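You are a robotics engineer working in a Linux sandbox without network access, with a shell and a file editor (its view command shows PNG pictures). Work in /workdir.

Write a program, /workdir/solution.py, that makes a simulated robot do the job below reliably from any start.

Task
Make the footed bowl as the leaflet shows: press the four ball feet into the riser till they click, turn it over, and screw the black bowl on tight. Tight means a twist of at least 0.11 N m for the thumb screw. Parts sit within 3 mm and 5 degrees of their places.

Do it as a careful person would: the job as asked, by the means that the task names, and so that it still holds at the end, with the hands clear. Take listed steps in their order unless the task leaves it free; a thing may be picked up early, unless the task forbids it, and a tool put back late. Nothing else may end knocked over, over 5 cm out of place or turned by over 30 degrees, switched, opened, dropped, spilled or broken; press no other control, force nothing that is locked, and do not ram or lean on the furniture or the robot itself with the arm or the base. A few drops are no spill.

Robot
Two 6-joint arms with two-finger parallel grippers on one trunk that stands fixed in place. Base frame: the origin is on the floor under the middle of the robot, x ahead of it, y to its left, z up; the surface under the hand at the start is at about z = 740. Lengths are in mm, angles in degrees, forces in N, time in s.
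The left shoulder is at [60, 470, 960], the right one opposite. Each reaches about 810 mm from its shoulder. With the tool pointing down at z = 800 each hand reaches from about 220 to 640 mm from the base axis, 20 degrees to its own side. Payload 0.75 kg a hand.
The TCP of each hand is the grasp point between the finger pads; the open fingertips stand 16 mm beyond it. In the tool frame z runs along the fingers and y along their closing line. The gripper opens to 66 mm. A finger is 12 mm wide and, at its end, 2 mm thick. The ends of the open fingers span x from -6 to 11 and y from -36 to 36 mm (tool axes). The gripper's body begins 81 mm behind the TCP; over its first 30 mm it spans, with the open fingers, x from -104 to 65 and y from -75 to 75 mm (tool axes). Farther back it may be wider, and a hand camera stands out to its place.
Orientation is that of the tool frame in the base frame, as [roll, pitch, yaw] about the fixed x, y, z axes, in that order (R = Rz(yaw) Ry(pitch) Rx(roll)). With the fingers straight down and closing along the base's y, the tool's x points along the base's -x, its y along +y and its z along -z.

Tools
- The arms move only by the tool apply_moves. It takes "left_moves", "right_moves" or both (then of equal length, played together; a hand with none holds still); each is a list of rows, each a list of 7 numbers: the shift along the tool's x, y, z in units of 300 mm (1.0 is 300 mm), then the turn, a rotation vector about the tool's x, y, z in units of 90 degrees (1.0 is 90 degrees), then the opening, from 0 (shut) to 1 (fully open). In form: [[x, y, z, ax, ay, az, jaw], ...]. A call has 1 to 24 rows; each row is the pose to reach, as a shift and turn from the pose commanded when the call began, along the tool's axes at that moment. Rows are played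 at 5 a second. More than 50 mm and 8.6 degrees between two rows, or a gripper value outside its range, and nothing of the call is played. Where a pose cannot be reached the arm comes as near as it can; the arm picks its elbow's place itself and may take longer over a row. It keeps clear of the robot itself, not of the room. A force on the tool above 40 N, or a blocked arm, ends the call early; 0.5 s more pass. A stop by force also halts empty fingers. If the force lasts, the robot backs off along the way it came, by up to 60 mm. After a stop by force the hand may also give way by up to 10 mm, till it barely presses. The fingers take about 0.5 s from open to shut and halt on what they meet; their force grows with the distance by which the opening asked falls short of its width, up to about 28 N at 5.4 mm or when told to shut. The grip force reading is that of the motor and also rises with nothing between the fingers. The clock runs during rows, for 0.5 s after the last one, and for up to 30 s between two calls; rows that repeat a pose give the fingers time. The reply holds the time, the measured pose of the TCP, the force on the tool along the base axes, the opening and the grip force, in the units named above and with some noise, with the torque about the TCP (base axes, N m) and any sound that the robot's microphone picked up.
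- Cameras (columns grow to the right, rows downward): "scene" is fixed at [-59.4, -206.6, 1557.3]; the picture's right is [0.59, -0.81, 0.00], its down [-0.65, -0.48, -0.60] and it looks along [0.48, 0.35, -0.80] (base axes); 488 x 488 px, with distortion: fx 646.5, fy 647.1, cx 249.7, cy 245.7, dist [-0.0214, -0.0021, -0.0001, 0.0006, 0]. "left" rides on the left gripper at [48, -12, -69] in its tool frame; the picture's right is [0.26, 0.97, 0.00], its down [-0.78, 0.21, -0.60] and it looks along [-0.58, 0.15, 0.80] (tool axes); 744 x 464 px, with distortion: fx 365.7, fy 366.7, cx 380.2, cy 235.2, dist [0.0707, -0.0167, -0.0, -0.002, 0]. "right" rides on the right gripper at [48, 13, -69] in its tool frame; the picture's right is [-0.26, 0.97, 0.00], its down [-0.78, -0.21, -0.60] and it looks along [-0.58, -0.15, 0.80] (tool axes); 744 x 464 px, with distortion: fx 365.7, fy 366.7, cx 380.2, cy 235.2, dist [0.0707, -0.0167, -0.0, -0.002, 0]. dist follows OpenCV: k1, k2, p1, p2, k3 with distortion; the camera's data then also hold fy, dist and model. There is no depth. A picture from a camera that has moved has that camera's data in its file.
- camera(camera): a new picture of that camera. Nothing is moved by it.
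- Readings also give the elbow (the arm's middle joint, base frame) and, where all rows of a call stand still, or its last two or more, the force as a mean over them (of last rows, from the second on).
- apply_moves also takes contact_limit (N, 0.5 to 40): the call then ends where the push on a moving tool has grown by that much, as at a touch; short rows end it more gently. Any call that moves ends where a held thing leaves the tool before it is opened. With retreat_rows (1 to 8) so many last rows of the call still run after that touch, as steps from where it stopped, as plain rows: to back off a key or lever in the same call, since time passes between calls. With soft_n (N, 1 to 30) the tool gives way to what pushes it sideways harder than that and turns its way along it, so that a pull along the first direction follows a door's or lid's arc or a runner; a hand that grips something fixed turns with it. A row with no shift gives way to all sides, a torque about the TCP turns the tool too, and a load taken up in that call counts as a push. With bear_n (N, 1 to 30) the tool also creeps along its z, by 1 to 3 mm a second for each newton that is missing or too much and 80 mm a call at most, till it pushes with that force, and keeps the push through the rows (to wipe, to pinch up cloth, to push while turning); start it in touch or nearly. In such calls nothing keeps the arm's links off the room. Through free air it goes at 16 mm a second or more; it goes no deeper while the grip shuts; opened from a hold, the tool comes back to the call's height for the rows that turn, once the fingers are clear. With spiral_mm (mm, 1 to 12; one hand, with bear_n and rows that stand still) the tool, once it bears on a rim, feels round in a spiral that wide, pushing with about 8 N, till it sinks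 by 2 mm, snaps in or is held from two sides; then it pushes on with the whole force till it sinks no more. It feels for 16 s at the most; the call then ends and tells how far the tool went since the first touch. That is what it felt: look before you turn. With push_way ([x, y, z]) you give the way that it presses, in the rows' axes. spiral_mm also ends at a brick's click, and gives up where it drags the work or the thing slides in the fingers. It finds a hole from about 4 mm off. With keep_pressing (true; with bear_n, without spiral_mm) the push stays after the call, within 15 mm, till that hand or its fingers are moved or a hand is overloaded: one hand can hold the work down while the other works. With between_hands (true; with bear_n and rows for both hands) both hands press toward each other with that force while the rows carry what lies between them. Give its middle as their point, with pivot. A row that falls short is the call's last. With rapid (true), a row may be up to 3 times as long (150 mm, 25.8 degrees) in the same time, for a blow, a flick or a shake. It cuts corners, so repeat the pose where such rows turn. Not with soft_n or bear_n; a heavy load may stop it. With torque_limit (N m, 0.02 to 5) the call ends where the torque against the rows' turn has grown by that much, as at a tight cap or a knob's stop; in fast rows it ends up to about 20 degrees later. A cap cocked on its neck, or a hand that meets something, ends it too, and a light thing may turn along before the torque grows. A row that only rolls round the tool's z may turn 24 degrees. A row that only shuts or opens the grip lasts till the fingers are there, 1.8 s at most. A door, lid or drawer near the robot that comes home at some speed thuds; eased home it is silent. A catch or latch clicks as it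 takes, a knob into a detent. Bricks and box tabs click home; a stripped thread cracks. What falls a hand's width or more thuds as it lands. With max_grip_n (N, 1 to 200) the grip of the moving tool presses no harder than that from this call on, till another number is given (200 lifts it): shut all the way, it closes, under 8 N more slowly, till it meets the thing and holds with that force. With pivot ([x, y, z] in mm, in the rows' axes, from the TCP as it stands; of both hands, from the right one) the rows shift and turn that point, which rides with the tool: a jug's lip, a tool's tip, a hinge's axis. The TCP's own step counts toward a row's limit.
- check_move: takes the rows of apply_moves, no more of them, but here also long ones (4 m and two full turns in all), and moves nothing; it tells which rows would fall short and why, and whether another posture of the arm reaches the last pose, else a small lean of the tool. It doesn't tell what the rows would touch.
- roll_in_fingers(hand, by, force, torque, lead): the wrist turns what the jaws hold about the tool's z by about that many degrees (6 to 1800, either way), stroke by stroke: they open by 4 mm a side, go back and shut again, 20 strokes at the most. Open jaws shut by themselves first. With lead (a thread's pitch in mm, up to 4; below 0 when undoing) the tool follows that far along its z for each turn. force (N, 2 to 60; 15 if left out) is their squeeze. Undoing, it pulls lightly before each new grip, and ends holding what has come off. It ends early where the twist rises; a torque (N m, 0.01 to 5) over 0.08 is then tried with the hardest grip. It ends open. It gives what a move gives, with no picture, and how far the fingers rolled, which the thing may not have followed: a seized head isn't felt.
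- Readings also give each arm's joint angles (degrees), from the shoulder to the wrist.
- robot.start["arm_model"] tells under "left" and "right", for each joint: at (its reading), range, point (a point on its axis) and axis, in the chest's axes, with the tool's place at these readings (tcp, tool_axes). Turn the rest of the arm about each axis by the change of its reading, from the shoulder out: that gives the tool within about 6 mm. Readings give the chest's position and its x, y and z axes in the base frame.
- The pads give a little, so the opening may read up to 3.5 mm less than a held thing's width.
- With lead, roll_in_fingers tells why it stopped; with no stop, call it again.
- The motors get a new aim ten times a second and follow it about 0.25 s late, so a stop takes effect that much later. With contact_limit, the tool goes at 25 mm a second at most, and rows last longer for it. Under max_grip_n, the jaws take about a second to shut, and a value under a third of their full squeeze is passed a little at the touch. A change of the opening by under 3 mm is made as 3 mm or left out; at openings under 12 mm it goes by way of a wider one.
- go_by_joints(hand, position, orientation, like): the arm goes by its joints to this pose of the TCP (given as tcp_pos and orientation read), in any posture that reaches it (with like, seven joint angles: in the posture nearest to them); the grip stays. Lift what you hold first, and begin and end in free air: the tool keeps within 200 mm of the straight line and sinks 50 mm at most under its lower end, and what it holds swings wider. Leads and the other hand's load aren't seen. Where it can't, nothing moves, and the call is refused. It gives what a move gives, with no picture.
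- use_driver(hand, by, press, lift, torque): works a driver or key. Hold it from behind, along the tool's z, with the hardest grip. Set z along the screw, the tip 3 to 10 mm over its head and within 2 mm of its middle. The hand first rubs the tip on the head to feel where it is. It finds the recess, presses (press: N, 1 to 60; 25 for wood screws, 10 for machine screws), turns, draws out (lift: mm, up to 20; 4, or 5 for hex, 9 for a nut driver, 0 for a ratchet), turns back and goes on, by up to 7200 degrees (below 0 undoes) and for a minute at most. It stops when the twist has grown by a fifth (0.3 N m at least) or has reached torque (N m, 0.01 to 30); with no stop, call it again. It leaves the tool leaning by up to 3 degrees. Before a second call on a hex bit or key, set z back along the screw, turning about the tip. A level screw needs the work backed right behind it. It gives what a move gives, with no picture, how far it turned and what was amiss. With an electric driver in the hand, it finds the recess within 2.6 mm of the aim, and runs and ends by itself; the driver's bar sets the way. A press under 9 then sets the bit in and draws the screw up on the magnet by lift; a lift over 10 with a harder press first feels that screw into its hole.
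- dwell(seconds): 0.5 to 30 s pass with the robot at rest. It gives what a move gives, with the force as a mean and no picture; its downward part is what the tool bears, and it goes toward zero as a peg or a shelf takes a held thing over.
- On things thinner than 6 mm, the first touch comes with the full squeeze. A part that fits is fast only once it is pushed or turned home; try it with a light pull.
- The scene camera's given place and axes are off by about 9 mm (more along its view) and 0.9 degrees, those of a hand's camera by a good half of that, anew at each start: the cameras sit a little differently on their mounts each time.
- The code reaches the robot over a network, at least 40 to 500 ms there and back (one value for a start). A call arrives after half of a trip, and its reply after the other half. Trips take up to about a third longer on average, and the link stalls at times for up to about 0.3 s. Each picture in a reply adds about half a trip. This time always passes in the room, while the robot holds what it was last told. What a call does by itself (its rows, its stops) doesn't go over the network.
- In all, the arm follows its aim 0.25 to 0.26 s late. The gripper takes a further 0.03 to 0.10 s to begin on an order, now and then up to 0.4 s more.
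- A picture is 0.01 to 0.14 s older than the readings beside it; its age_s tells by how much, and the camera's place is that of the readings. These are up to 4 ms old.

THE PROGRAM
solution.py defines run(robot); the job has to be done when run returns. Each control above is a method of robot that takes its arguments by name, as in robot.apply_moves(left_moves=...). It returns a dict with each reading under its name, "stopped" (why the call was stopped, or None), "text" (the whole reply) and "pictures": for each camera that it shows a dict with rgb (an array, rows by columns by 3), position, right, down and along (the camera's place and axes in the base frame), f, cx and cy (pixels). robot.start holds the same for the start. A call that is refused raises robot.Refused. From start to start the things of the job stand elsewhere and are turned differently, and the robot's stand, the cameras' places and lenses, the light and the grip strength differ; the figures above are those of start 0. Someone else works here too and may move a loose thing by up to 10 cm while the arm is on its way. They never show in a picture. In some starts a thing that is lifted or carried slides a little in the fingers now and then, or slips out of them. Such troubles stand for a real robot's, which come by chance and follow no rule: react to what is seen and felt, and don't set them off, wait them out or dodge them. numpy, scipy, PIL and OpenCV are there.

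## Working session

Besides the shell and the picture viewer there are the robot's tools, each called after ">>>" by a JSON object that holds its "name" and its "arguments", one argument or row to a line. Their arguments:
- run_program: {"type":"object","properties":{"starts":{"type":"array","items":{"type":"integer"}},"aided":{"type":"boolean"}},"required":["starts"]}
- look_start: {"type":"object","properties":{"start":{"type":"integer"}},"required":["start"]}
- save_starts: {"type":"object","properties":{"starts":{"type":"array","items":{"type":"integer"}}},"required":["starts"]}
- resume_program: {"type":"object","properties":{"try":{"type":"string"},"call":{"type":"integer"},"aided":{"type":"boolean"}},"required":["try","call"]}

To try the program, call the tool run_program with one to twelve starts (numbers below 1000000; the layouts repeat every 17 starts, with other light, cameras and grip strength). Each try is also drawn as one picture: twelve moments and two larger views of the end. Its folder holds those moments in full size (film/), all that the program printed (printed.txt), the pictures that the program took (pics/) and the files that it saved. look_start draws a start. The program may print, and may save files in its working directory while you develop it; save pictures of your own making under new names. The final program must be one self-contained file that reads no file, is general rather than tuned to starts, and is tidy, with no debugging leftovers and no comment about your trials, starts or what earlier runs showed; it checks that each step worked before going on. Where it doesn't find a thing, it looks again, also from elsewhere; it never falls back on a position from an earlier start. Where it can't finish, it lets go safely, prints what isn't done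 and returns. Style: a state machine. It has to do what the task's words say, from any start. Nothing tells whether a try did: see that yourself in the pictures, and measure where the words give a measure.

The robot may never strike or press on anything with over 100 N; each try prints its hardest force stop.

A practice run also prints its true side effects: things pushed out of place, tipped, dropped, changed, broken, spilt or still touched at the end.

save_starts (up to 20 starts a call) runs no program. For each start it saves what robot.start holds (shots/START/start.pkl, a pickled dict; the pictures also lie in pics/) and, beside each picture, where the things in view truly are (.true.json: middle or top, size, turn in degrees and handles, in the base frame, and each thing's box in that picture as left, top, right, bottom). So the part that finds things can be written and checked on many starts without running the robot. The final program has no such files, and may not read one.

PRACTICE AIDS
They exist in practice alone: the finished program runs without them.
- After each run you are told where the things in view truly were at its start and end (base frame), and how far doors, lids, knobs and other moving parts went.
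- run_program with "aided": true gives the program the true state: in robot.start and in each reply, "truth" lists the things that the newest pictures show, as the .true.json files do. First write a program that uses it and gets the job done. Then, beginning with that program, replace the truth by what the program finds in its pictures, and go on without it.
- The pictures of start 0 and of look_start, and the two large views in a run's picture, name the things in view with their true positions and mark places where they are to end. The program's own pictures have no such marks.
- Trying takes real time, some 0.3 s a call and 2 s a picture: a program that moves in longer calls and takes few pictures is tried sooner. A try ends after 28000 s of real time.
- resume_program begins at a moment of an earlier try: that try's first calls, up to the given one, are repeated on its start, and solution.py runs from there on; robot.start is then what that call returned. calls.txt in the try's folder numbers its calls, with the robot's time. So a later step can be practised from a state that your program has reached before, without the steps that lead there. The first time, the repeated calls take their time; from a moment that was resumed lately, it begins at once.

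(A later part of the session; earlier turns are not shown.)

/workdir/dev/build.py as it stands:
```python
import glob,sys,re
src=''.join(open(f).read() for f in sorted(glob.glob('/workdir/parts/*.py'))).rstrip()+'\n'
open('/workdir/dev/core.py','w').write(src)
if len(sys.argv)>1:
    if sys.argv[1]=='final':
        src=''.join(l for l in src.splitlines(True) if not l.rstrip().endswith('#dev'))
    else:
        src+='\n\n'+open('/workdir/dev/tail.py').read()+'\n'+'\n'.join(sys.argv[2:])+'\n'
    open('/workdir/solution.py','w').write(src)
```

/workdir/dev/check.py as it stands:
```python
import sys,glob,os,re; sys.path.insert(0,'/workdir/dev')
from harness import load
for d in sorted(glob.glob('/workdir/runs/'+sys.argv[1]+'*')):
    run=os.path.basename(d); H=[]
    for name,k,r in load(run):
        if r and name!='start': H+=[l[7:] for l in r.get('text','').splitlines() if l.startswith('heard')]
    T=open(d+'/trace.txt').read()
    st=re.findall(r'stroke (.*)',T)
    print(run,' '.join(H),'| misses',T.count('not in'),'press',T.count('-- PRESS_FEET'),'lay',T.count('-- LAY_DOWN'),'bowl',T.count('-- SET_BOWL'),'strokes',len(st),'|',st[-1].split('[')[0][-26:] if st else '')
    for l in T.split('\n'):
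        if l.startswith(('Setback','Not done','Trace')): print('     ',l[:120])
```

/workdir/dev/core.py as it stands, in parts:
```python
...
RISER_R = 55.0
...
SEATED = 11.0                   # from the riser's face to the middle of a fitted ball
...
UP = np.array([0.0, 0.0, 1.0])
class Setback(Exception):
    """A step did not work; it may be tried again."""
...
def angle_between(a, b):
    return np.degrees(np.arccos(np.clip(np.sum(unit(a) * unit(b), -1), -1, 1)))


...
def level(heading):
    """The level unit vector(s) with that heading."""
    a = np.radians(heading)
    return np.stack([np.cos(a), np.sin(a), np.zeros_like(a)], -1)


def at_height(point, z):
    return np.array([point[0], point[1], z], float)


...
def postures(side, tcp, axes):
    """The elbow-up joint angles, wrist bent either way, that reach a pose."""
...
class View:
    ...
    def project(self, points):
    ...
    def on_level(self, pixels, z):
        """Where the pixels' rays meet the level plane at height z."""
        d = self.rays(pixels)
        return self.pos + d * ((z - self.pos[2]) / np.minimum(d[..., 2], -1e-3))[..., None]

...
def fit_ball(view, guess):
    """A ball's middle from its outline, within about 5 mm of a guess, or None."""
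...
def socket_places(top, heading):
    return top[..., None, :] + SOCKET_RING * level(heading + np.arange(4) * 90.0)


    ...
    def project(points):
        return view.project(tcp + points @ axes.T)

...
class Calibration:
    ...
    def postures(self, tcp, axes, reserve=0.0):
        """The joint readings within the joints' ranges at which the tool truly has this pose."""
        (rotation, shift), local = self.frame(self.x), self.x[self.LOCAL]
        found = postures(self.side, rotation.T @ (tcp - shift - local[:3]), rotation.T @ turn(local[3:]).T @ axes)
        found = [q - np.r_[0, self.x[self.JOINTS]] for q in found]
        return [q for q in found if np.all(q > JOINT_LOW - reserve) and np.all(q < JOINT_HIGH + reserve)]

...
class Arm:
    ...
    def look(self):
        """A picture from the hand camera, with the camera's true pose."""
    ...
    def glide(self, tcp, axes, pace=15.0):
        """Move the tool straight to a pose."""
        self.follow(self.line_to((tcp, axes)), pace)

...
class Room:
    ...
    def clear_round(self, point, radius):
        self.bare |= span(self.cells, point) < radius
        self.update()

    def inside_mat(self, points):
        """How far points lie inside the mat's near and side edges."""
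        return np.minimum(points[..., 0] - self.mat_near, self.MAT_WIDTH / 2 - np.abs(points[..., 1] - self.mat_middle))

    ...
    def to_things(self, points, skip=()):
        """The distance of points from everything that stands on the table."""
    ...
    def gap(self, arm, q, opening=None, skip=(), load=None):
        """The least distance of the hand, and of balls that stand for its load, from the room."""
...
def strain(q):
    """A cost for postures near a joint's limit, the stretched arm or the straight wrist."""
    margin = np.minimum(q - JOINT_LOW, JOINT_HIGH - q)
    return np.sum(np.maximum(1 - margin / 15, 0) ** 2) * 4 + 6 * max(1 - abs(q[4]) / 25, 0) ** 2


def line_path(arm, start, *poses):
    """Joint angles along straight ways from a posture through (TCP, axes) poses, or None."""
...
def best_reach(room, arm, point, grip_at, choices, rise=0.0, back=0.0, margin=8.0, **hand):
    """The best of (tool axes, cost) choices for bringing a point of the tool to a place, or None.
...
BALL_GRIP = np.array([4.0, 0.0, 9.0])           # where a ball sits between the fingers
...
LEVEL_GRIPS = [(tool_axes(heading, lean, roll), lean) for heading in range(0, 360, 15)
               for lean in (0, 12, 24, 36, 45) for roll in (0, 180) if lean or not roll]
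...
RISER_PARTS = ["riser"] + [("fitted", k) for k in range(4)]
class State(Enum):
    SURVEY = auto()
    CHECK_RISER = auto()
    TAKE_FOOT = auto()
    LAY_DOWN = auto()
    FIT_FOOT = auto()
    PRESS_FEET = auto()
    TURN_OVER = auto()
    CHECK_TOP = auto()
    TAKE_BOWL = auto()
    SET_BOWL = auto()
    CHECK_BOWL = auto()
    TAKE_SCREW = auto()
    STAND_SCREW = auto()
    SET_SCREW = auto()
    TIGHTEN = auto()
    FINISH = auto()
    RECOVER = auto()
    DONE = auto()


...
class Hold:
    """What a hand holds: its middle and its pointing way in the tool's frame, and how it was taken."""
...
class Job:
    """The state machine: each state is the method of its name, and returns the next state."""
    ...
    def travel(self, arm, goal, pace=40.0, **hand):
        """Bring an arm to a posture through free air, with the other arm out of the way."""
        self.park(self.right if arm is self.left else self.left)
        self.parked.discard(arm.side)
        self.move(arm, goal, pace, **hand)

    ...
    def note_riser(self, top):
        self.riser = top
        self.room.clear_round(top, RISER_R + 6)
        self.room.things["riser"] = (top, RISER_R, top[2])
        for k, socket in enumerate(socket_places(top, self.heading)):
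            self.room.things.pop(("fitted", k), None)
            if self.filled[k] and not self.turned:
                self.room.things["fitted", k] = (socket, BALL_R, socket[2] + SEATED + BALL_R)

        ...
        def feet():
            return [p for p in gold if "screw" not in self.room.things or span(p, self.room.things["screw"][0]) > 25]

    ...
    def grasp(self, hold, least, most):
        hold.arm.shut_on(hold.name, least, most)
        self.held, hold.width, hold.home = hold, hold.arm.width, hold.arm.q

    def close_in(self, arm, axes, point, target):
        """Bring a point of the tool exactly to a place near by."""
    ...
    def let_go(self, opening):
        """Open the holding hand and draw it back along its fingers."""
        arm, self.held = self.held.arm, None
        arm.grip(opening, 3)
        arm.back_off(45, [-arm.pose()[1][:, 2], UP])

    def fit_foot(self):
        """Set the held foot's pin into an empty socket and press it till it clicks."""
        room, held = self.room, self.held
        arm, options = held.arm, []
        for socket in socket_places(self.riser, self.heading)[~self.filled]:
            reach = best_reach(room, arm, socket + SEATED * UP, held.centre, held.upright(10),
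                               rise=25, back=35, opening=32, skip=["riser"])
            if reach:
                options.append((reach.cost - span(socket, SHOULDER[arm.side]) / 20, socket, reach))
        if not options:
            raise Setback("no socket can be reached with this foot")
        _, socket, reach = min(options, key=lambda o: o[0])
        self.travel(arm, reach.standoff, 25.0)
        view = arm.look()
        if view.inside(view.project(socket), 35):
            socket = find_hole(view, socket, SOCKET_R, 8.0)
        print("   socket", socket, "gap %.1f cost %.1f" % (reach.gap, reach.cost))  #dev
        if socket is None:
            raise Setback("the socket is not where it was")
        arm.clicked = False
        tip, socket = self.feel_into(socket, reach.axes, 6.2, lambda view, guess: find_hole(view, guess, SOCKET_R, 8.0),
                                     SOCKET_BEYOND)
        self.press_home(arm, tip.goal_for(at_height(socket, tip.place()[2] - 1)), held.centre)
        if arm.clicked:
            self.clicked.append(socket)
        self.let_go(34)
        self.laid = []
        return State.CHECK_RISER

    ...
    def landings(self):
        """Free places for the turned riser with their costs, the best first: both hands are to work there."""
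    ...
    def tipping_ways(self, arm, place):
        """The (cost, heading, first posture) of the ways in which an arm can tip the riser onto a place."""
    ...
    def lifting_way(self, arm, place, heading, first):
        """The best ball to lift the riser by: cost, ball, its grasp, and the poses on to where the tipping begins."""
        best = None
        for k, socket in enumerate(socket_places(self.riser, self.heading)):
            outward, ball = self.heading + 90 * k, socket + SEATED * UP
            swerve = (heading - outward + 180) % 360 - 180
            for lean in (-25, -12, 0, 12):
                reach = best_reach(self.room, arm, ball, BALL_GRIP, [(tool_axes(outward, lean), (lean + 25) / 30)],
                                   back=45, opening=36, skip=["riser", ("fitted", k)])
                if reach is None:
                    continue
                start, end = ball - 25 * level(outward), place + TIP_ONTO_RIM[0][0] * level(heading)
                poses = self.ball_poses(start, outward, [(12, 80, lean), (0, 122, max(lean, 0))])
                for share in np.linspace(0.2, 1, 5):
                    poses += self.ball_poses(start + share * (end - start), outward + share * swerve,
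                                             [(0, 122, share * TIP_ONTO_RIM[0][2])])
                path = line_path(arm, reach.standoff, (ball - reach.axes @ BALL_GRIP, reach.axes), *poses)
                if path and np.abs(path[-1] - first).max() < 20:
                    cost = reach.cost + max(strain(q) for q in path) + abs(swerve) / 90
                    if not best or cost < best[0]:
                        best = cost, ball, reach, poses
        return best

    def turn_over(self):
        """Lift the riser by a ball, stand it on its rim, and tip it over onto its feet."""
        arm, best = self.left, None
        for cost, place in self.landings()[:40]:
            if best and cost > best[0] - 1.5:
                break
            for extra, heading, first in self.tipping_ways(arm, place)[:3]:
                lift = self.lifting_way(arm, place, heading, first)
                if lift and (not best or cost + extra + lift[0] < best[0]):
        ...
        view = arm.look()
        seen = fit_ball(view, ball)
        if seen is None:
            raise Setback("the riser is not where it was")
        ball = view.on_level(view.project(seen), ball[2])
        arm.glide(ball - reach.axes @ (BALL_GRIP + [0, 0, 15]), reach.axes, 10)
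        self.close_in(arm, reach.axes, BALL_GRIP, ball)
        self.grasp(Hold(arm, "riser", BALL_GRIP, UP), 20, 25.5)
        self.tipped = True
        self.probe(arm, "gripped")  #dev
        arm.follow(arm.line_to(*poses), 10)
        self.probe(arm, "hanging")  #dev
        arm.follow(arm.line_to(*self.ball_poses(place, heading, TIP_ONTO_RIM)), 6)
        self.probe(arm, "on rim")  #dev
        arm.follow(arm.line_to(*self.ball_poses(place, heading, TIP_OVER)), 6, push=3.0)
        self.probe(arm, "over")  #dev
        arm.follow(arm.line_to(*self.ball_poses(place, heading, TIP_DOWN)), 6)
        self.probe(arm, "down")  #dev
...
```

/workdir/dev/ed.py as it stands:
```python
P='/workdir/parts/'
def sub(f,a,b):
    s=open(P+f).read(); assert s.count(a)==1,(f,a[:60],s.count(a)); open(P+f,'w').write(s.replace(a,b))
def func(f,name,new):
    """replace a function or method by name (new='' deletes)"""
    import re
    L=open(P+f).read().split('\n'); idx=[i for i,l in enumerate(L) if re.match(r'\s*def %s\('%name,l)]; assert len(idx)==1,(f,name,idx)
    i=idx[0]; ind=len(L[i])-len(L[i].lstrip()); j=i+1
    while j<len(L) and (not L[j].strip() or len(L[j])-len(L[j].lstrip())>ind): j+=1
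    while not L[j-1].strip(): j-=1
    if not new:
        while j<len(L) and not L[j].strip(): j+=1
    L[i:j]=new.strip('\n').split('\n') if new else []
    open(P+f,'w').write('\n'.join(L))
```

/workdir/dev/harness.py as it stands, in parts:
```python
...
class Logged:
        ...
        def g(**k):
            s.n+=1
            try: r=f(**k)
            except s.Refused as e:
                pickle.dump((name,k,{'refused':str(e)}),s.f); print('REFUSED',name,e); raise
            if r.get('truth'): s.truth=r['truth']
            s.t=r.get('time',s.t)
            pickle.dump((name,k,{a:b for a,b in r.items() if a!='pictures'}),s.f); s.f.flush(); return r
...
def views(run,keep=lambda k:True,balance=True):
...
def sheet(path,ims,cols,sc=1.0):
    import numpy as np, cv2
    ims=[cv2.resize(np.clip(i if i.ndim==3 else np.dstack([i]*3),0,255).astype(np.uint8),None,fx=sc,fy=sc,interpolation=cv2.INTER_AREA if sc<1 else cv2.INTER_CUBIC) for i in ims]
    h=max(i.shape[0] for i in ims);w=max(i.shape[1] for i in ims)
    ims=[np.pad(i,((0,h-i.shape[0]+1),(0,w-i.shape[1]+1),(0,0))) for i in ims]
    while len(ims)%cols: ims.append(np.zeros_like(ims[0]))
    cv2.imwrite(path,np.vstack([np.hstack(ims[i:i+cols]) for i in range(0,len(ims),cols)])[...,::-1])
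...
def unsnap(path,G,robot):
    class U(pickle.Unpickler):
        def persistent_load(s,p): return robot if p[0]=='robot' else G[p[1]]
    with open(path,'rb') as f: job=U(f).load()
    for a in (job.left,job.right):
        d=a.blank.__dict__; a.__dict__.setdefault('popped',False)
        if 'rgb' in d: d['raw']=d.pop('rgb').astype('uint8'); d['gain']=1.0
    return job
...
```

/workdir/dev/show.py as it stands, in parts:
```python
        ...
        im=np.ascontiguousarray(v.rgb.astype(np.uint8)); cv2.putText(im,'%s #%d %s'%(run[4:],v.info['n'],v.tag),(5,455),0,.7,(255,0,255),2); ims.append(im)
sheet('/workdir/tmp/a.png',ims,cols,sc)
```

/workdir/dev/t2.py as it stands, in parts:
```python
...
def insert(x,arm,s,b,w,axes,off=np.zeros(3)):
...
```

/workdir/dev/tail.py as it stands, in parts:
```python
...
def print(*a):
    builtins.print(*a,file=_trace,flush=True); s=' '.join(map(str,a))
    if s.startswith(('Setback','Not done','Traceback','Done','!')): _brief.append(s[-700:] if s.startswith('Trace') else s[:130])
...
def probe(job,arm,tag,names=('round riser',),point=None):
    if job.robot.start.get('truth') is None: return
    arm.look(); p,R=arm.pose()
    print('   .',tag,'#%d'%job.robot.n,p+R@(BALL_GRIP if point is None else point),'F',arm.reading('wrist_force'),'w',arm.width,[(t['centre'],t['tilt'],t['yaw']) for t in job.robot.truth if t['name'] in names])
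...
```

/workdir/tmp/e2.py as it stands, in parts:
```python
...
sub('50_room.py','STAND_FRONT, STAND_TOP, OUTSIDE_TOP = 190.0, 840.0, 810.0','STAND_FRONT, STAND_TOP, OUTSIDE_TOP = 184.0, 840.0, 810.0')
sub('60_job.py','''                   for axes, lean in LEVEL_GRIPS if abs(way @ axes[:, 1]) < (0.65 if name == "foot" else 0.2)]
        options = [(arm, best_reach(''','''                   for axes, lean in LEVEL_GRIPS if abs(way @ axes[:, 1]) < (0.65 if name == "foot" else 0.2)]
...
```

```bash
cd /workdir && cp -r parts tmp/parts_bak6 && cat > tmp/e1.py <<'E'
import sys; sys.path.insert(0,'/workdir/dev')
from ed import *
F='60_job.py'
sub(F,'''    TURN_OVER = auto()
''','''    TURN_OVER = auto()
    MOVE_RISER = auto()
''')
sub(F,'''            for lean in (-25, -12, 0, 12):
''','''            for lean in (-25, -12):             # the riser hangs stiffly, so it must start from this far back
''')
sub(F,'''[(12, 80, lean), (0, 122, max(lean, 0))])''','''[(12, 80, lean), (0, 122, 0)])''')
s=open(P+F).read()
a=s.index('    def turn_over(self):'); b=s.index('        self.tipped = True\n')
s=s[:a]+'''    def turning_plan(self):
        """The best way to turn the riser over: new place, heading, ball, its grasp, and the lifting poses; or None."""
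        best = None
        for cost, place in self.landings()[:40]:
            if best and cost > best[0] - 1.5:
                break
            for extra, heading, first in self.tipping_ways(self.left, place)[:3]:
                lift = self.lifting_way(self.left, place, heading, first)
                if lift and (not best or cost + extra + lift[0] < best[0]):
                    best = cost + extra + lift[0], place, heading, *lift[1:]
        print("   plan", best and best[:4])  #dev
        return best and best[1:]

    def take_riser(self, arm, ball, reach):
        """Shut a hand on one of the riser's balls."""
        arm.opening = 36
        self.travel(arm, reach.standoff, opening=36)
        view = arm.look()
        seen = fit_ball(view, ball)
        if seen is None:
            raise Setback("the riser is not where it was")
        ball = view.on_level(view.project(seen), ball[2])
        arm.glide(ball - reach.axes @ (BALL_GRIP + [0, 0, 15]), reach.axes, 10)
        self.close_in(arm, reach.axes, BALL_GRIP, ball)
        self.grasp(Hold(arm, "riser", BALL_GRIP, UP), 20, 25.5)

    def sliding_way(self, shift):
        """The best way to slide the riser by a ball: cost, arm, ball and its grasp; or None."""
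        room, ways = self.room, []
        space = room.to_things(self.riser - 60 * UP + np.linspace(0 * shift, shift, 12), RISER_PARTS)
        if space.min() < min(space[0] - 1, RISER_R + 6):
            return None
        for arm in (self.left, self.right):
            for k, ball in enumerate(socket_places(self.riser, self.heading) + SEATED * UP):
                choices = [(axes, lean / 20 + (arm is self.right)) for axes, lean in LEVEL_GRIPS
                           if any(room.gap(arm, q, 36, RISER_PARTS) > 2
                                  for q in arm.cal.postures(ball + shift - axes @ BALL_GRIP, axes))]
                reach = best_reach(room, arm, ball, BALL_GRIP, choices, back=45, opening=36,
                                   skip=["riser", ("fitted", k)])
                tcp = reach and ball - reach.axes @ BALL_GRIP
                path = reach and line_path(arm, reach.standoff, (tcp, reach.axes), (tcp + shift, reach.axes))
                if path and min(room.gap(arm, q, 36, RISER_PARTS) for q in path) > 0:
                    ways.append((reach.cost + max(strain(q) for q in path), arm, ball, reach))
        return min(ways, key=lambda way: way[0], default=None)

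    def move_riser(self):
        """Slide the riser to a place from which it can be turned over."""
        here = self.riser
        for _, place in self.landings()[:25]:
            shift = at_height(place - here, 0)
            self.riser = here + shift
            self.note_fitted()
            plan = self.turning_plan()
            self.note_riser(here)
            if plan and (way := self.sliding_way(shift)):
                break
        else:
            raise Setback("no room to turn the riser over")
        _, arm, ball, reach = way
        print("   slide", arm.side, ball, "by", shift, "cost %.1f lean %.0f" % (way[0], angle_between(reach.axes[:, 2], -UP)))  #dev
        self.take_riser(arm, ball, reach)
        arm.shift(4 * UP, 4)
        arm.shift(shift, 8)
        self.probe(arm, "slid")  #dev
        self.close_in(arm, reach.axes, BALL_GRIP, ball + shift)
        self.let_go(36)
        self.clicked = [socket + shift for socket in self.clicked]
        self.note_riser(here + shift)
        return State.CHECK_RISER

    def turn_over(self):
        """Lift the riser by a ball, stand it on its rim, and tip it over onto its feet."""
        arm, plan = self.left, self.turning_plan()
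        if plan is None:
            return State.MOVE_RISER
        place, heading, ball, reach, poses = plan
        print("   tip onto", place, heading, "ball", ball, "lean %.0f" % angle_between(reach.axes[:, 2], -UP))  #dev
        self.take_riser(arm, ball, reach)
'''+s[b:]
open(P+F,'w').write(s)
sub(F,'''        self.riser = top
        self.room.clear_round(top, RISER_R + 6)
        self.room.things["riser"] = (top, RISER_R, top[2])
''','''        self.riser = top
        self.room.clear_round(top, RISER_R + 6)
        self.room.things["riser"] = (top, RISER_R, top[2])
''')
sub(F,'''            self.riser = here + shift
            self.note_fitted()
''','''            self.note_riser(here + shift)
''')
E
python3 tmp/e1.py && python3 dev/build.py && cat > tmp/turn3.py <<'E'
import sys,glob,time,copy; sys.path.insert(0,'/workdir/dev')
import numpy as np, core
from core import *
from harness import unsnap
np.set_printoptions(precision=0,suppress=True,linewidth=200)
core.print=lambda *a:None
rng=np.random.default_rng(int(sys.argv[1]))
N=int(sys.argv[2])
class Got(Exception): pass
def stop(job,arm,ball,reach): raise Got((arm.side,ball,round(angle_between(reach.axes[:,2],-UP))))
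Job.take_riser=stop
for f in sys.argv[3:]:
    out=[]
    for i in range(N):
        job=unsnap(f,core.__dict__,None); r=job.room
        if i:
            for _ in range(200):
                p=job.riser+rng.uniform(30,100)*level(rng.uniform(0,360))
                if r.to_things((p-60*UP)[None],RISER_PARTS)[0]>RISER_R+8 and r.inside_mat(p)>RISER_R: break
            job.heading=rng.uniform(0,90); job.note_riser(p)
        t=time.time(); p0=job.riser
        if job.turning_plan(): out.append('ok'); continue
        try: job.move_riser()
        except Got as g: out.append('slide%s%s(%.0fs)'%(p0[:2],g.args[0][0][0],time.time()-t))
        except Setback: out.append('FAIL%s(%.0fs)'%(p0[:2],time.time()-t))
    print(f[5:20],*out,flush=True)
E
python3 tmp/turn3.py 0 1 runs/050_start81/353_TURN_OVER.state runs/050_start81/396_TURN_OVER.state runs/047_start72/523_TURN_OVER.state
```

```text
050_start81/353 ok
050_start81/396 slide[475.  17.]l(3s)
047_start72/523 ok
```

```bash
cd /workdir && (python3 tmp/turn3.py 1 12 runs/047_start6[89]/*TURN_OVER.state runs/047_start7[0-7]/*TURN_OVER.state > tmp/mc1.txt 2>&1 &  python3 tmp/turn3.py 2 12 runs/050_start7[89]/*TURN_OVER.state runs/050_start80/*TURN_OVER.state runs/050_start81/353_TURN_OVER.state runs/050_start8[2-7]/*TURN_OVER.state > tmp/mc2.txt 2>&1; wait); cat tmp/mc1.txt tmp/mc2.txt; python3 - <<'E'
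import sys; sys.path.insert(0,'/workdir/dev')
import numpy as np, core
from core import *
from harness import unsnap
np.set_printoptions(precision=1,suppress=True,linewidth=200)
job=unsnap('runs/050_start81/353_TURN_OVER.state',core.__dict__,None)
p=job.turning_plan(); print(p[3].axes[:,2],p[3].cost,p[3].gap,p[3].standoff)
E
```

```text
047_start68/295 ok ok ok ok ok ok ok ok ok ok ok ok
047_start69/282 ok ok ok ok ok ok ok ok ok ok ok ok
047_start70/334 ok slide[524.  38.]l(6s) ok ok ok ok ok ok slide[484.   7.]l(9s) ok ok ok
047_start71/399 ok ok ok ok ok ok ok ok ok ok ok ok
047_start72/523 ok ok ok ok ok ok ok ok ok ok ok ok
047_start73/338 ok ok ok ok ok ok ok ok ok ok ok ok
047_start74/319 ok ok ok ok ok ok ok ok ok ok ok ok
047_start75/334 ok ok ok ok ok ok ok ok ok ok ok ok
047_start76/292 ok ok ok ok ok ok ok ok ok ok ok ok
047_start77/394 ok ok ok ok ok ok ok ok ok ok ok ok
050_start78/316 ok ok ok ok ok ok ok ok ok ok ok ok
050_start79/395 ok ok ok ok ok ok ok ok ok ok ok ok
050_start80/284 ok ok ok ok ok ok ok ok ok ok ok ok
050_start81/353 ok ok slide[480. -16.]l(2s) slide[465.  35.]l(3s) slide[424. -18.]l(3s) slide[475. -23.]l(2s) ok slide[474.   9.]l(2s) slide[474.  21.]l(3s) ok ok ok
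050_start82/683 ok ok ok ok ok ok ok ok ok ok ok ok
050_start83/297 ok ok ok ok ok ok ok ok ok ok ok ok
050_start83/329 ok ok ok ok ok ok ok ok ok ok ok ok
050_start84/352 ok slide[437. -60.]l(4s) ok ok ok ok ok ok ok ok ok ok
050_start85/293 ok ok ok ok ok ok ok slide[430.  16.]l(6s) ok ok ok ok
050_start86/425 ok ok ok ok ok ok ok ok ok ok ok ok
050_start87/421 ok ok slide[503.  58.]l(5s) ok slide[512.  48.]l(8s) ok ok ok ok ok ok ok
   plan (np.float64(10.223550011605788), array([445.1,  37. , 754. ]), 15, array([453.4,  42.5, 778. ]))
[-0.2 -0.1 -1. ] 1.8597560835031441 16.862266870882358 [40.1 55.6 44.8 13.5 80.5 81.5]
```

```bash
cd /workdir && python3 dev/build.py dev 'RESUME="050_start81/396_TURN_OVER"' && python3 dev/lint.py
```

```text
unused []
long []
2665 lines
```

>>> {"name": "resume_program", "arguments": {
  "try": "050_start81",
  "call": 396,
  "aided": true
}}

```text
start 81: the program ran to its end; ended at 1121 s after 292 calls; force stops 0; side effects: none; picture: runs/052_start81/film.png
truly, at the start (base frame, mm): round riser middle [436.0, 24.0, 758.0], turned -89.0 degrees; black bowl middle [372.0, 179.0, 774.0], turned -177.0 degrees; ball foot middle [472.0, -255.0, 752.0], turned -43.0 degrees; ball foot middle [314.0, -30.0, 760.0], turned -156.0 degrees; ball foot middle [561.0, -89.0, 760.0], turned -91.0 degrees; ball foot middle [528.0, 27.0, 760.0], turned 114.0 degrees; thumb screw middle [490.0, -165.0, 770.0], turned -89.0 degrees; teal t-shirt middle [478.0, -439.0, 772.0], its own corners (two of the hem, then the upper outer ends) [[453.0, -466.0, 741.0], [463.0, -407.0, 741.0], [448.0, -348.0, 741.0], [522.0, -483.0, 741.0]], the middle of its top edge [493.0, -415.0, 801.0], 19% lying open; bowl project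 board middle [526.0, 26.0, 752.0], turned -89.0 degrees
truly, at the end (base frame, mm): black bowl middle [414.0, 32.0, 812.0], turned 106.0 degrees; thumb screw middle [414.0, 33.0, 796.0], turned -98.0 degrees; teal t-shirt middle [478.0, -439.0, 772.0], its own corners (two of the hem, then the upper outer ends) [[453.0, -466.0, 741.0], [463.0, -407.0, 741.0], [448.0, -348.0, 741.0], [522.0, -483.0, 741.0]], the middle of its top edge [493.0, -415.0, 801.0], 19% lying open
Done: the footed bowl is made.
```

```bash
cd /workdir && head -32 runs/052_start81/trace.txt | cut -c1-200; python3 dev/check.py 052; python3 dev/build.py dev 'RESUME="050_start81/353_TURN_OVER"' 'STOP="TAKE_BOWL"'
```

```text
-- TURN_OVER #396 t0
   plan None
-- MOVE_RISER #396 t0
   plan (np.float64(9.09143486383926), array([434.6,  17.3, 754. ]), 15, array([372.6,  17.3, 778. ]))
   slide left [474.6  55.3 778. ] by [-140.    0.    0.] cost 0.7 lean 12
   . slid #405 [336.3  56.2 781.2] F [ 2.4 -3.5 -2.3] w 22.8 [([341.0, 28.0, 761.0], 0, -44.0)]
-- CHECK_RISER #409 t721
riser [334.2  17.1 767. ] 0.5 [ True  True  True  True] True []
-- TURN_OVER #411 t723
   plan (np.float64(9.085298394822024), array([434.2,  17.1, 754. ]), 15, array([372.2,  17.5, 778. ]))
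   tip onto [434.2  17.1 754. ] 15 ball [372.2  17.5 778. ] lean 12
   . gripped #420 [371.9  17.7 778.5] F [-4.5  5.  -0.3] w 23.1 [([340.0, 27.0, 759.0], 0, -42.0)]
   . hanging #423 [494.9  33.6 871.2] F [-2.3  3.7 -0.7] w 23.1 [([504.0, 47.0, 830.0], 68, -53.0)]
   . on rim #425 [493.7  34.4 844.5] F [-1.1  2.   0. ] w 23.1 [([504.0, 49.0, 803.0], 70, -54.0)]
   . over #427 [461.2  21.1 840.1] F [ 0.3 -1.5  5.3] w 23.1 [([485.0, 40.0, 804.0], 90, -76.0)]
   . down #429 [405.3   5.3 805.2] F [-0.8  1.5  1.7] w 22.8 [([449.0, 30.0, 800.0], 140, -108.0)]
   . open #431 [405.3   5.2 805.1] F [0.1 0.5 0.1] w 33.7 [([449.0, 29.0, 799.0], 141, -106.0)]
   . out #433 [338.2 -10.  832.6] F [ 0.7 -3.4 -1.7] w 33.7 [([424.0, 24.0, 781.0], 180, -113.0)]
-- CHECK_TOP #433 t764
top [418.3  13.  790.1] [418.4  12.7 790.1]
-- TAKE_BOWL #436 t771
bowl [369.4 168.5 798. ] [ 0.1 -0.  57.3] 100.0
     [369.4 168.5 798.1] [ 0.2  0.1 57.3] 2 False
   grasp cost 0.1 [ 0.3  0.  -1. ] [ 5.  65.4 12.8]
   again [369.8 168.5 798.4] 100.0
-- SET_BOWL #447 t791
   riser [417.6  13.2 790.1] was [418.3  13.  790.1]
   in hand [ 5.5 62.5 16. ] [  9.5 -17.3  53.8] foot [13.8 47.5 63. ] 3.3
   in hand [ 4.6 63.5 18.9] [ 10.1 -16.7  53.9] foot [13.4 49.  65.9] 3.3
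   in hand [ 4.5 63.7 19.2] [ 10.1 -16.7  53.9] foot [13.3 49.1 66.2] 3.3
   . over #457 [424.2  17.2 802.1] F [-0.2 -0.3  0.2] w 3.3 [([424.0, 24.0, 781.0], 180, -113.0), ([425.0, 27.0, 828.0], 8, 166.0)]
   . seat #459 [423.8  18.1 789.7] F [ 0.3 -0.3  0.5] w 3.3 [([424.0, 24.0, 781.0], 180, -113.0), ([424.0, 28.0, 815.0], 7, 166.0)]
052_start81  | misses 0 press 0 lay 0 bowl 1 strokes 9 | idle 0.043 0.26 0.20 0.23 
```

>>> {"name": "resume_program", "arguments": {
  "try": "050_start81",
  "call": 353,
  "aided": true
}}

```text
start 81: the program ran to its end; ended at 634 s after 22 calls; force stops 0; side effects: none; picture: runs/053_start81/film.png
truly, at the start (base frame, mm): round riser middle [436.0, 24.0, 758.0], turned -89.0 degrees; black bowl middle [372.0, 179.0, 774.0], turned -177.0 degrees; ball foot middle [472.0, -255.0, 752.0], turned -43.0 degrees; ball foot middle [314.0, -30.0, 760.0], turned -156.0 degrees; ball foot middle [561.0, -89.0, 760.0], turned -91.0 degrees; ball foot middle [528.0, 27.0, 760.0], turned 114.0 degrees; thumb screw middle [490.0, -165.0, 770.0], turned -89.0 degrees; teal t-shirt middle [478.0, -439.0, 772.0], its own corners (two of the hem, then the upper outer ends) [[453.0, -466.0, 741.0], [463.0, -407.0, 741.0], [448.0, -348.0, 741.0], [522.0, -483.0, 741.0]], the middle of its top edge [493.0, -415.0, 801.0], 19% lying open; bowl project board middle [526.0, 26.0, 752.0], turned -89.0 degrees
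truly, at the end (base frame, mm): round riser middle [427.0, 40.0, 781.0], turned -31.0 degrees; black bowl middle [372.0, 179.0, 774.0], turned -177.0 degrees; ball foot middle [418.0, 77.0, 766.0], turned 34.0 degrees; thumb screw middle [490.0, -165.0, 770.0], turned -89.0 degrees; bowl project board middle [526.0, 26.0, 752.0], turned -89.0 degrees; bowl leaflet middle [700.0, 30.0, 882.0], turned -89.0 degrees; teal t-shirt middle [478.0, -439.0, 772.0], its own corners (two of the hem, then the upper outer ends) [[453.0, -466.0, 741.0], [463.0, -407.0, 741.0], [448.0, -348.0, 741.0], [522.0, -483.0, 741.0]], the middle of its top edge [493.0, -415.0, 801.0], 19% lying open
```

```bash
cd /workdir && sed -n 1,175p runs/050_start82/trace.txt | cut -c1-150
```

```text
-- SURVEY #0 t0
left 9 views 9 on grid 4 unseen 0 10
right 10 views 7 on grid 4 unseen 0 3
match [(-7664, -1, 1), (-994, -1, 0), (-106, -1, -4)]
bowl [430. 480. 799.] 0.885372895333502
riser [410. 255. 767.] 0.9837769386944947
gold [457.7  63.  780. ] [301.4 168.4 761.1] [427.1 117.9 761.1] [533.1   2.6 761.1] [ 517.7 -142.3  752.1]
   screw [459.9  63.7 783.4] (np.float64(0.71875), True)
-- CHECK_RISER #47 t116
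riser [410.2 252.4 767. ] 45.0 [False False False False] True []
-- TAKE_FOOT #49 t120
   raised 0.2
foot [300.9 167.  761.1] tilt 82 heading -146 left carry lean 0 gap 10.5 cost 0.2
   held at [5.8 0.1 9.3] 22.6
-- LAY_DOWN #64 t148
   lay at [310.  200.  761.1] cost 0.4 lean 8 tilt 74 heading -105
-- TAKE_FOOT #70 t160
   raised 0.1
foot [310.9 200.6 761.1] tilt 84 heading -104 left fit lean 40 gap 4.9 cost 0.5
   held at [5.  0.1 9.8] 22.6
   in hand [4.7 0.1 9.6] [ 5.9 -0.3  7.4] alpha 39.5 side -0.3 score 2.1
-- FIT_FOOT #86 t189
   socket [437.1 225.5 767. ] gap 29.7 cost 0.2
   hole [436.8 224.5 767. ]
   in hand [5.  0.  9.8] [ 5.3 -0.   9.3] alpha 38.7 side 0.0 score 0.7
   not in [-2.9 -0.8 -5.1]
   hole [436.4 225.  767. ]
   in hand [4.7 0.1 9.6] [ 5.1 -0.1  8.7] alpha 38.7 side 0.0 score 0.5
Setback in fit_foot: the foot has turned in the fingers
-- RECOVER #112 t228
   lay at [490.  170.  761.1] cost 1.1 lean 35 tilt 74 heading -90
-- SURVEY #120 t246
left 6 views 6 on grid 4 unseen 0 11
right 5 views 3 on grid 4 unseen 1 3
bowl [425. 485. 799.] 0.8850419190194871
riser [410. 255. 767.] 0.972350232427319
gold [426.8 116.8 761.1] [484.2 168.7 761.1] [ 516.3 -141.3  752.1] [462.1  61.9 780. ] [528.1   6.  761.1]
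-- CHECK_RISER #143 t294
riser [409.7 253.  767. ] 44.5 [False False False False] True []
-- TAKE_FOOT #146 t305
   raised -0.1
foot [426.1 117.1 761.1] tilt 83 heading -132 left fit lean 40 gap 7.2 cost 0.2
   held at [2.3 0.1 9.1] 22.6
   in hand [2.  0.1 8.9] [ 3.1 -0.3  6.8] alpha 40.4 side 0.4 score 2.3
-- FIT_FOOT #163 t339
   socket [435.6 225.4 767. ] gap 31.0 cost 0.3
   hole [435.5 225.4 767. ]
   in hand [2.  0.1 8.9] [ 3.2 -0.3  6.8] alpha 40.3 side -0.1 score 1.2
   in after 0 [  0.8  -0.7 -10.1]
   pushed 33 True [ 5.2 -1.1 16.9] [436.7 225.5 777. ]
-- CHECK_RISER #189 t378
riser [411.3 251.8 767. ] 44.5 [False False False  True] True []
-- TAKE_FOOT #191 t384
   raised 0.8
foot [483.8 169.4 761.1] tilt 81 heading -73 left fit lean 26 gap 2.8 cost 2.7
   held at [5.3 0.3 9. ] 22.6
   in hand [5.4 0.  9.1] [ 6.  -0.2  7.8] alpha 55.4 side 0.2 score 2.6
-- FIT_FOOT #208 t416
   crossed [ 17.5  17.1 118.   -7.1  18.   69.3] [ 17.5  17.1 118.   -7.1 -18.   69.3] [ 17.4  17.3 118.1  -7.4 -17.7  68.9]
   socket [438.4 278.5 767. ] gap 17.0 cost 0.2
   hole [438.3 278.1 767. ]
   in hand [ 4.2 -0.   8.5] [4. 0. 9.] alpha 58.1 side 5.2 score 1.7
   not in [ 1.  -0.4 -0.1]
   hole [438.2 278.4 767. ]
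   in hand [ 4.2 -0.1  8.6] [ 4.  -0.1  9. ] alpha 59.1 side 5.3 score 2.1
   not in [ 1.3  0.  -0.5]
   hole [439.  278.2 767. ]
   in hand [4.1 0.  8.4] [3.7 0.1 9.2] alpha 59.8 side 5.9 score 2.2
   not in [1.2 0.6 0.1]
   hole [440.1 276.7 767. ]
   in hand [4.1 0.  8.5] [3.6 0.2 9.3] alpha 60.4 side 6.0 score 2.1
   not in [ 2.5 -2.2 -0.6]
   hole [441.2 276.5 767. ]
   in hand [ 3.2 -0.3  8.1] [ 3.  -0.2  8.5] alpha 62.2 side 7.3 score 1.6
Setback in fit_foot: the foot has turned in the fingers
-- RECOVER #274 t511
   lay at [490.  320.  761.1] cost 0.9 lean 12 tilt 74 heading 75
   crossed [ 14.2  15.5 117.2 -41.3 -18.  -13.1] [ 14.2  15.5 117.2 -41.3  18.  -13.1] [ 14.2  15.  117.3 -41.4  17.5 -12.7]
-- SURVEY #284 t533
left 5 views 5 on grid 4 unseen 0 31
right 5 views 3 on grid 4 unseen 0 9
bowl [425. 475. 799.] 0.7222222222222222
riser [415. 250. 767.] 0.9709489953462724
gold [490.6 319.9 761.1] [ 516.7 -140.9  752.1] [533.6   3.6 761.1] [459.3  72.4 780. ]
-- CHECK_RISER #305 t572
riser [413.4 250.7 767. ] 42.5 [False False False  True] True []
-- TAKE_FOOT #308 t582
   raised 0.3
foot [490.6 320.2 761.1] tilt 87 heading 73 left fit lean 34 gap 5.3 cost 1.5
   held at [ 3.6 -0.   9.3] 22.6
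   in hand [3.7 0.  9.3] [ 4.4 -0.2  7.9] alpha 46.2 side -1.4 score 2.7
-- FIT_FOOT #324 t610
   socket [441.4 276.4 767. ] gap 13.8 cost 0.2
   hole [441.6 276.4 767. ]
   in hand [ 3.6 -0.3  9.3] [ 3.9 -0.4  8.9] alpha 46.2 side -0.4 score 2.0
   not in [ 1.1  0.6 -1.3]
   hole [441.3 276.  767. ]
   in hand [ 3.5 -0.5  9.3] [ 3.6 -0.5  9.2] alpha 47.3 side 0.1 score 2.1
   not in [-0.  -0.  -0.2]
   hole [441.3 276.1 767. ]
   in hand [ 3.5 -0.2  9.2] [ 3.2 -0.1  9.9] alpha 48.1 side -1.0 score 2.1
   not in [ 0.3 -0.6 -0.8]
   hole [440.9 274.8 767. ]
   in hand [ 3.5 -0.2  9.3] [ 3.1 -0.1 10. ] alpha 48.8 side -1.1 score 2.1
   not in [ 2.9 -0.3 -0.5]
   hole [441.4 274.1 767. ]
   in hand [ 3.5 -0.2  9.2] [ 3.  -0.  10.2] alpha 49.4 side -1.7 score 2.2
   not in [0.4 0.1 0.2]
   hole [441.7 273.9 767. ]
   in hand [ 3.5 -0.3  9.2] [ 2.8 -0.1 10.6] alpha 50.4 side -1.3 score 2.2
   not in [ 0.3 -1.9  0.1]
   hole [443.  272.6 767. ]
   in hand [ 3.7 -0.1  9.3] [ 2.6  0.2 11.3] alpha 50.5 side -2.4 score 2.3
   not in [ 0.9 -0.6  0. ]
   hole [442.3 272.6 767. ]
Setback in fit_foot: the foot has turned in the fingers
-- RECOVER #436 t762
   lay at [430.  350.  761.1] cost 1.1 lean 24 tilt 74 heading 60
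-- SURVEY #444 t781
left 6 views 6 on grid 4 unseen 0 5
right 4 views 2 on grid 4 unseen 0 34
bowl [425. 475. 799.] 0.7777777777777778
riser [415. 245. 767.] 0.975487442176651
gold [459.3  62.4 780. ] [ 516.4 -139.7  752.1] [430.3 349.9 761.1] [531.9   3.1 761.1]
-- CHECK_RISER #466 t829
riser [413.6 247.5 767. ] 41.5 [False False False  True] True []
-- TAKE_FOOT #469 t839
   raised 0.6
foot [430.3 349.9 761.1] tilt 68 heading 60 left fit lean 30 gap 7.5 cost -0.6
   held at [3.6 0.2 9. ] 22.6
   in hand [3.7 0.1 9. ] [ 4.8 -0.2  6.8] alpha 34.6 side 1.1 score 2.2
-- FIT_FOOT #483 t865
   socket [442.9 272.9 767. ] gap 16.3 cost 0.2
   hole [442.2 272.4 767. ]
   in hand [3.3 0.1 8.8] [ 4.6 -0.3  6.4] alpha 36.6 side 12.4 score 0.8
   in after 3 [ 1.8 -1.2 -9.7]
   pushed 36 True [-1.3 -0.6 33.7] [443.8 270.8 777.3]
-- CHECK_RISER #517 t916
riser [417.  243.9 767. ] 39.0 [ True False False  True] True []
-- TAKE_FOOT #519 t920
   raised 0.1
foot [532.7   2.3 761.1] tilt 86 heading 69 left carry lean 36 gap 10.9 cost 2.7
   held at [5.3 0.3 8.1] 22.4
-- LAY_DOWN #534 t950
   lay at [490.  170.  761.1] cost 1.9 lean 45 tilt 74 heading 45
-- TAKE_FOOT #541 t965
   raised -0.1
foot [488.4 174.4 761.1] tilt 84 heading 34 left fit lean 36 gap 5.2 cost 1.0
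   held at [4.1 0.2 7.6] 22.6
   in hand [ 4.  -0.1  7.6] [ 4.8 -0.3  6.2] alpha 44.3 side 1.1 score 2.6
-- FIT_FOOT #559 t1005
   crossed [ 47.5  10.9 125.9  22.6  18.  -46.5] [ 47.5  10.9 125.9  22.6 -18.  -46.5] [ 47.6  10.9 126.1  22.8 -18.1 -46.5]
   socket [387.4 219.9 767. ] gap 28.0 cost 0.2
   hole [386.5 219.9 767. ]
   in hand [2.8 0.  6.9] [ 4.  -0.3  4.8] alpha 44.5 side 6.5 score 1.3
   in after 0 [ 1.5 -0.1 -9.5]
   pushed 60 False [13.5 -7.4 32.5] [381.3 220.9 777.7]
-- CHECK_RISER #598 t1064
   crossed [ 41.    3.3 134.9  16.2 -18.  -36.2] [ 41.    3.3 134.9  16.2  18.  -36.2] [ 41.2   3.4 135.   15.2  17.4 -35.2]
riser [412.7 245.6 767. ] 37.0 [ True False  True  True] True []
-- PRESS_FEET #602 t1073
   pushed 24 True [ 4.1 -1.5 15.5] [380.1 222.7 777. ]
-- CHECK_RISER #614 t1092
riser [412.6 245.6 767. ] 37.0 [ True False  True  True] True []
-- TAKE_FOOT #616 t1095
   raised -0.3
foot [ 516.9 -140.3  752.1] tilt 63 heading -50 right carry lean 8 gap 0.7 cost 6.8
   held at [ 3.7 -0.6  8.8] 22.7
-- LAY_DOWN #631 t1132
   lay at [280.   50.  761.1] cost 3.5 lean 25 tilt 74 heading 165
-- TAKE_FOOT #638 t1150
   raised 0.8
foot [281.5  48.9 761.1] tilt 82 heading 166 left fit lean 30 gap 7.5 cost 1.3
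   held at [3.4 0.1 8.7] 23.0
   in hand [3.5 0.  8.8] [ 3.8 -0.1  8.2] alpha 51.5 side -0.3 score 2.5
```

```bash
cd /workdir && grep -B14 -A16 "Setback" runs/050_start86/trace.txt | cut -c1-150; echo =========; grep -B14 -A6 "Setback" runs/050_start87/trace.txt | cut -c1-150
```

```text
-- TAKE_BOWL #441 t707
bowl [469.6 497.3 793.8] [-0.3 17.1 54.7] 100.0
     [469.6 497.3 793.9] [-0.3 17.1 54.7] 2 False
   grasp cost 0.2 [ 0.1 -0.  -1. ] [ 5.  65.4 12.8]
   again [469.5 497.6 795.2] 100.0
-- SET_BOWL #454 t730
   riser [435.3 205.2 790.1] was [435.8 204.8 790.1]
   in hand [ 2.5 61.9 23.7] [  9.5 -17.3  53.8] foot [10.8 46.9 70.7] 2.0
   in hand [ 2.9 62.9 29.6] [  9.3 -17.1  53.9] foot [11.  48.  76.6] 2.0
   in hand [ 2.6 62.6 29.5] [  9.7 -17.1  53.8] foot [11.1 47.7 76.5] 2.0
-- CHECK_BOWL #471 t757
bowl [429.3 201.9 835.6] [-0.3  0.3 57.3] 100.0
     [429.3 201.8 835.6] [-0.2  0.1 57.3] 2 False
-- TAKE_SCREW #476 t769
Setback in take_screw: the screw was not seen
-- RECOVER #476 t769
-- SURVEY #476 t769
left 6 views 6 on grid 4 unseen 0 16
right 4 views 1 on grid 4 unseen 0 11
bowl [435.  205.  837.1] 0.9866834006927632
gold [499.8  23.7 780. ]
   screw [500.5  21.7 785.6] (np.float64(0.8121212121212121), True)
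-- CHECK_BOWL #504 t840
bowl [429.8 201.6 835.4] [ 0.4 -0.5 57.3] 93.98496240601504
     [429.9 201.6 835.5] [ 0.7 -0.2 57.3] 2 False
-- TAKE_SCREW #509 t853
   screw [501.8  22.4 784.7] (np.float64(0.6848484848484848), True)
screw left cost 4.0 [0.5 0.  0.8]
   head [501.3  21.6 785.4] (np.float64(0.85), True)
   head [500.2  22.4 786.6] (np.float64(0.8681318681318682), True)
-- SET_SCREW #526 t881
=========
foot [343.7  21.  761.1] tilt 82 heading -93 left fit lean 40 gap 12.7 cost -0.1
   crossed [  45.6   25.4   96.2  -72.6   18.  -103.6] [  45.6   25.4   96.2  -72.6  -18.  -103.6] [  45.6   25.6   96.3  -72.5  -17.6 -103.6]
   held at [4.9 0.1 8.6] 23.1
   in hand [4.6 0.1 8.5] [ 5.8 -0.3  6.3] alpha 40.4 side -0.2 score 2.4
-- FIT_FOOT #152 t294
   crossed [  36.5   28.1   93.3  -49.9  -18.  -104. ] [  36.5   28.1   93.3  -49.9   18.  -104. ] [  36.4   27.9   93.5  -49.7   17.5 -104. ]
   socket [495.  101.1 767. ] gap 34.5 cost 0.4
   hole [495.1 101.2 767. ]
   in hand [4.7 0.3 8.5] [4.5 0.4 8.8] alpha 41.6 side -1.5 score 1.5
   not in [ 1.4 -1.2 -0.5]
   hole [496.7  99.4 767. ]
   in hand [4.8 0.6 8.5] [5.  0.6 8.2] alpha 41.6 side -2.5 score 1.5
   not in [-0.2 -0.5  0.4]
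   hole [496.7  99.3 767. ]
Setback in fit_foot: the foot has turned in the fingers
-- RECOVER #189 t342
   lay at [430.  170.  761.1] cost 1.0 lean 32 tilt 74 heading 15
-- SURVEY #198 t360
left 6 views 6 on grid 4 unseen 0 23
right 5 views 5 on grid 4 unseen 0 10
bowl [455. 355. 799.] 0.8939449085129633
```

```bash
cd /workdir && cat dev/show.py; cat > tmp/v1.py <<'E'
import sys; sys.path.insert(0,'/workdir/dev')
import numpy as np, cv2, core
from core import *
from harness import *
np.set_printoptions(precision=1,suppress=True,linewidth=200)
run=sys.argv[1]; lo,hi=int(sys.argv[2]),int(sys.argv[3])
vs=views(run,lambda k:k['tag'].startswith('feel_into') and lo<=k['n']<=hi)
ims=[]
for v in vs:
    tcp,ax=v.tool; c=v.project(tcp+ax@np.array([12,0,22.]))
    x,y=int(c[0]),int(c[1]); im=np.clip(v.rgb,0,255).astype(np.uint8)
    im=cv2.resize(im[max(y-90,0):y+90,max(x-100,0):x+100],None,fx=1.6,fy=1.6,interpolation=cv2.INTER_CUBIC).copy()
    cv2.putText(im,str(v.info['n']),(5,15),0,.5,(255,255,255)); ims.append(im); print(v.info['n'],v.q,v.on_grid,tcp)
sheet('tmp/a.png',ims,4)
E
python3 tmp/v1.py 050_start82 208 500
```

```text
import sys; sys.path.insert(0,'/workdir/dev')
from harness import *
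import cv2, numpy as np
# usage: show.py cols scale run:tagpart:slice ...
cols,sc=int(sys.argv[1]),float(sys.argv[2]); ims=[]
for a in sys.argv[3:]:
    run,tag,*sl=a.split(':'); vs=views(run,lambda k:tag in k["tag"])
    if sl: vs=vs[slice(*[int(x) if x else None for x in sl])] if len(sl)>1 else [vs[int(x)] for x in sl[0].split(',')]
    for v in vs:
        im=np.ascontiguousarray(v.rgb.astype(np.uint8)); cv2.putText(im,'%s #%d %s'%(run[4:],v.info['n'],v.tag),(5,455),0,.7,(255,0,255),2); ims.append(im)
sheet('/workdir/tmp/a.png',ims,cols,sc)
214 [  9.8  23.2 138.4 -52.3 -45.   16.1] True [434.5 281.  814.6]
229 [  7.6  25.4 137.7 -56.4 -49.7  21.2] True [433.1 281.3 812.1]
244 [  6.6  26.3 137.5 -56.5 -51.1  20.4] True [435.1 284.8 810.7]
259 [  6.8  26.9 137.5 -56.4 -52.2  20.6] True [434.3 281.8 810.8]
274 [  6.6  27.4 137.1 -56.  -52.8  20.3] True [436.9 281.8 810.3]
328 [   6.7   39.4   92.7   41.6   74.  -140.3] True [443.9 279.4 813.8]
344 [   7.    40.    92.    41.2   74.7 -138.7] True [442.9 278.  812. ]
359 [   6.6   40.4   91.5   41.5   75.7 -139. ] True [443.6 279.5 812.9]
376 [   6.3   40.9   91.6   42.6   76.  -140.7] True [443.  278.9 812. ]
391 [   6.    41.1   91.6   43.3   75.9 -140.9] True [444.  278.7 810.9]
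406 [   5.9   41.2   91.7   43.8   76.4 -141.6] True [443.5 278.1 812.3]
421 [   6.1   41.9   91.3   44.    77.3 -141.3] True [440.8 276.3 810.2]
436 [   5.8   41.6   91.5   44.8   76.5 -142.5] True [444.6 276.6 811.8]
487 [  18.1   45.3   74.8   15.9   88.3 -154.8] True [443.1 272.8 813.4]
```

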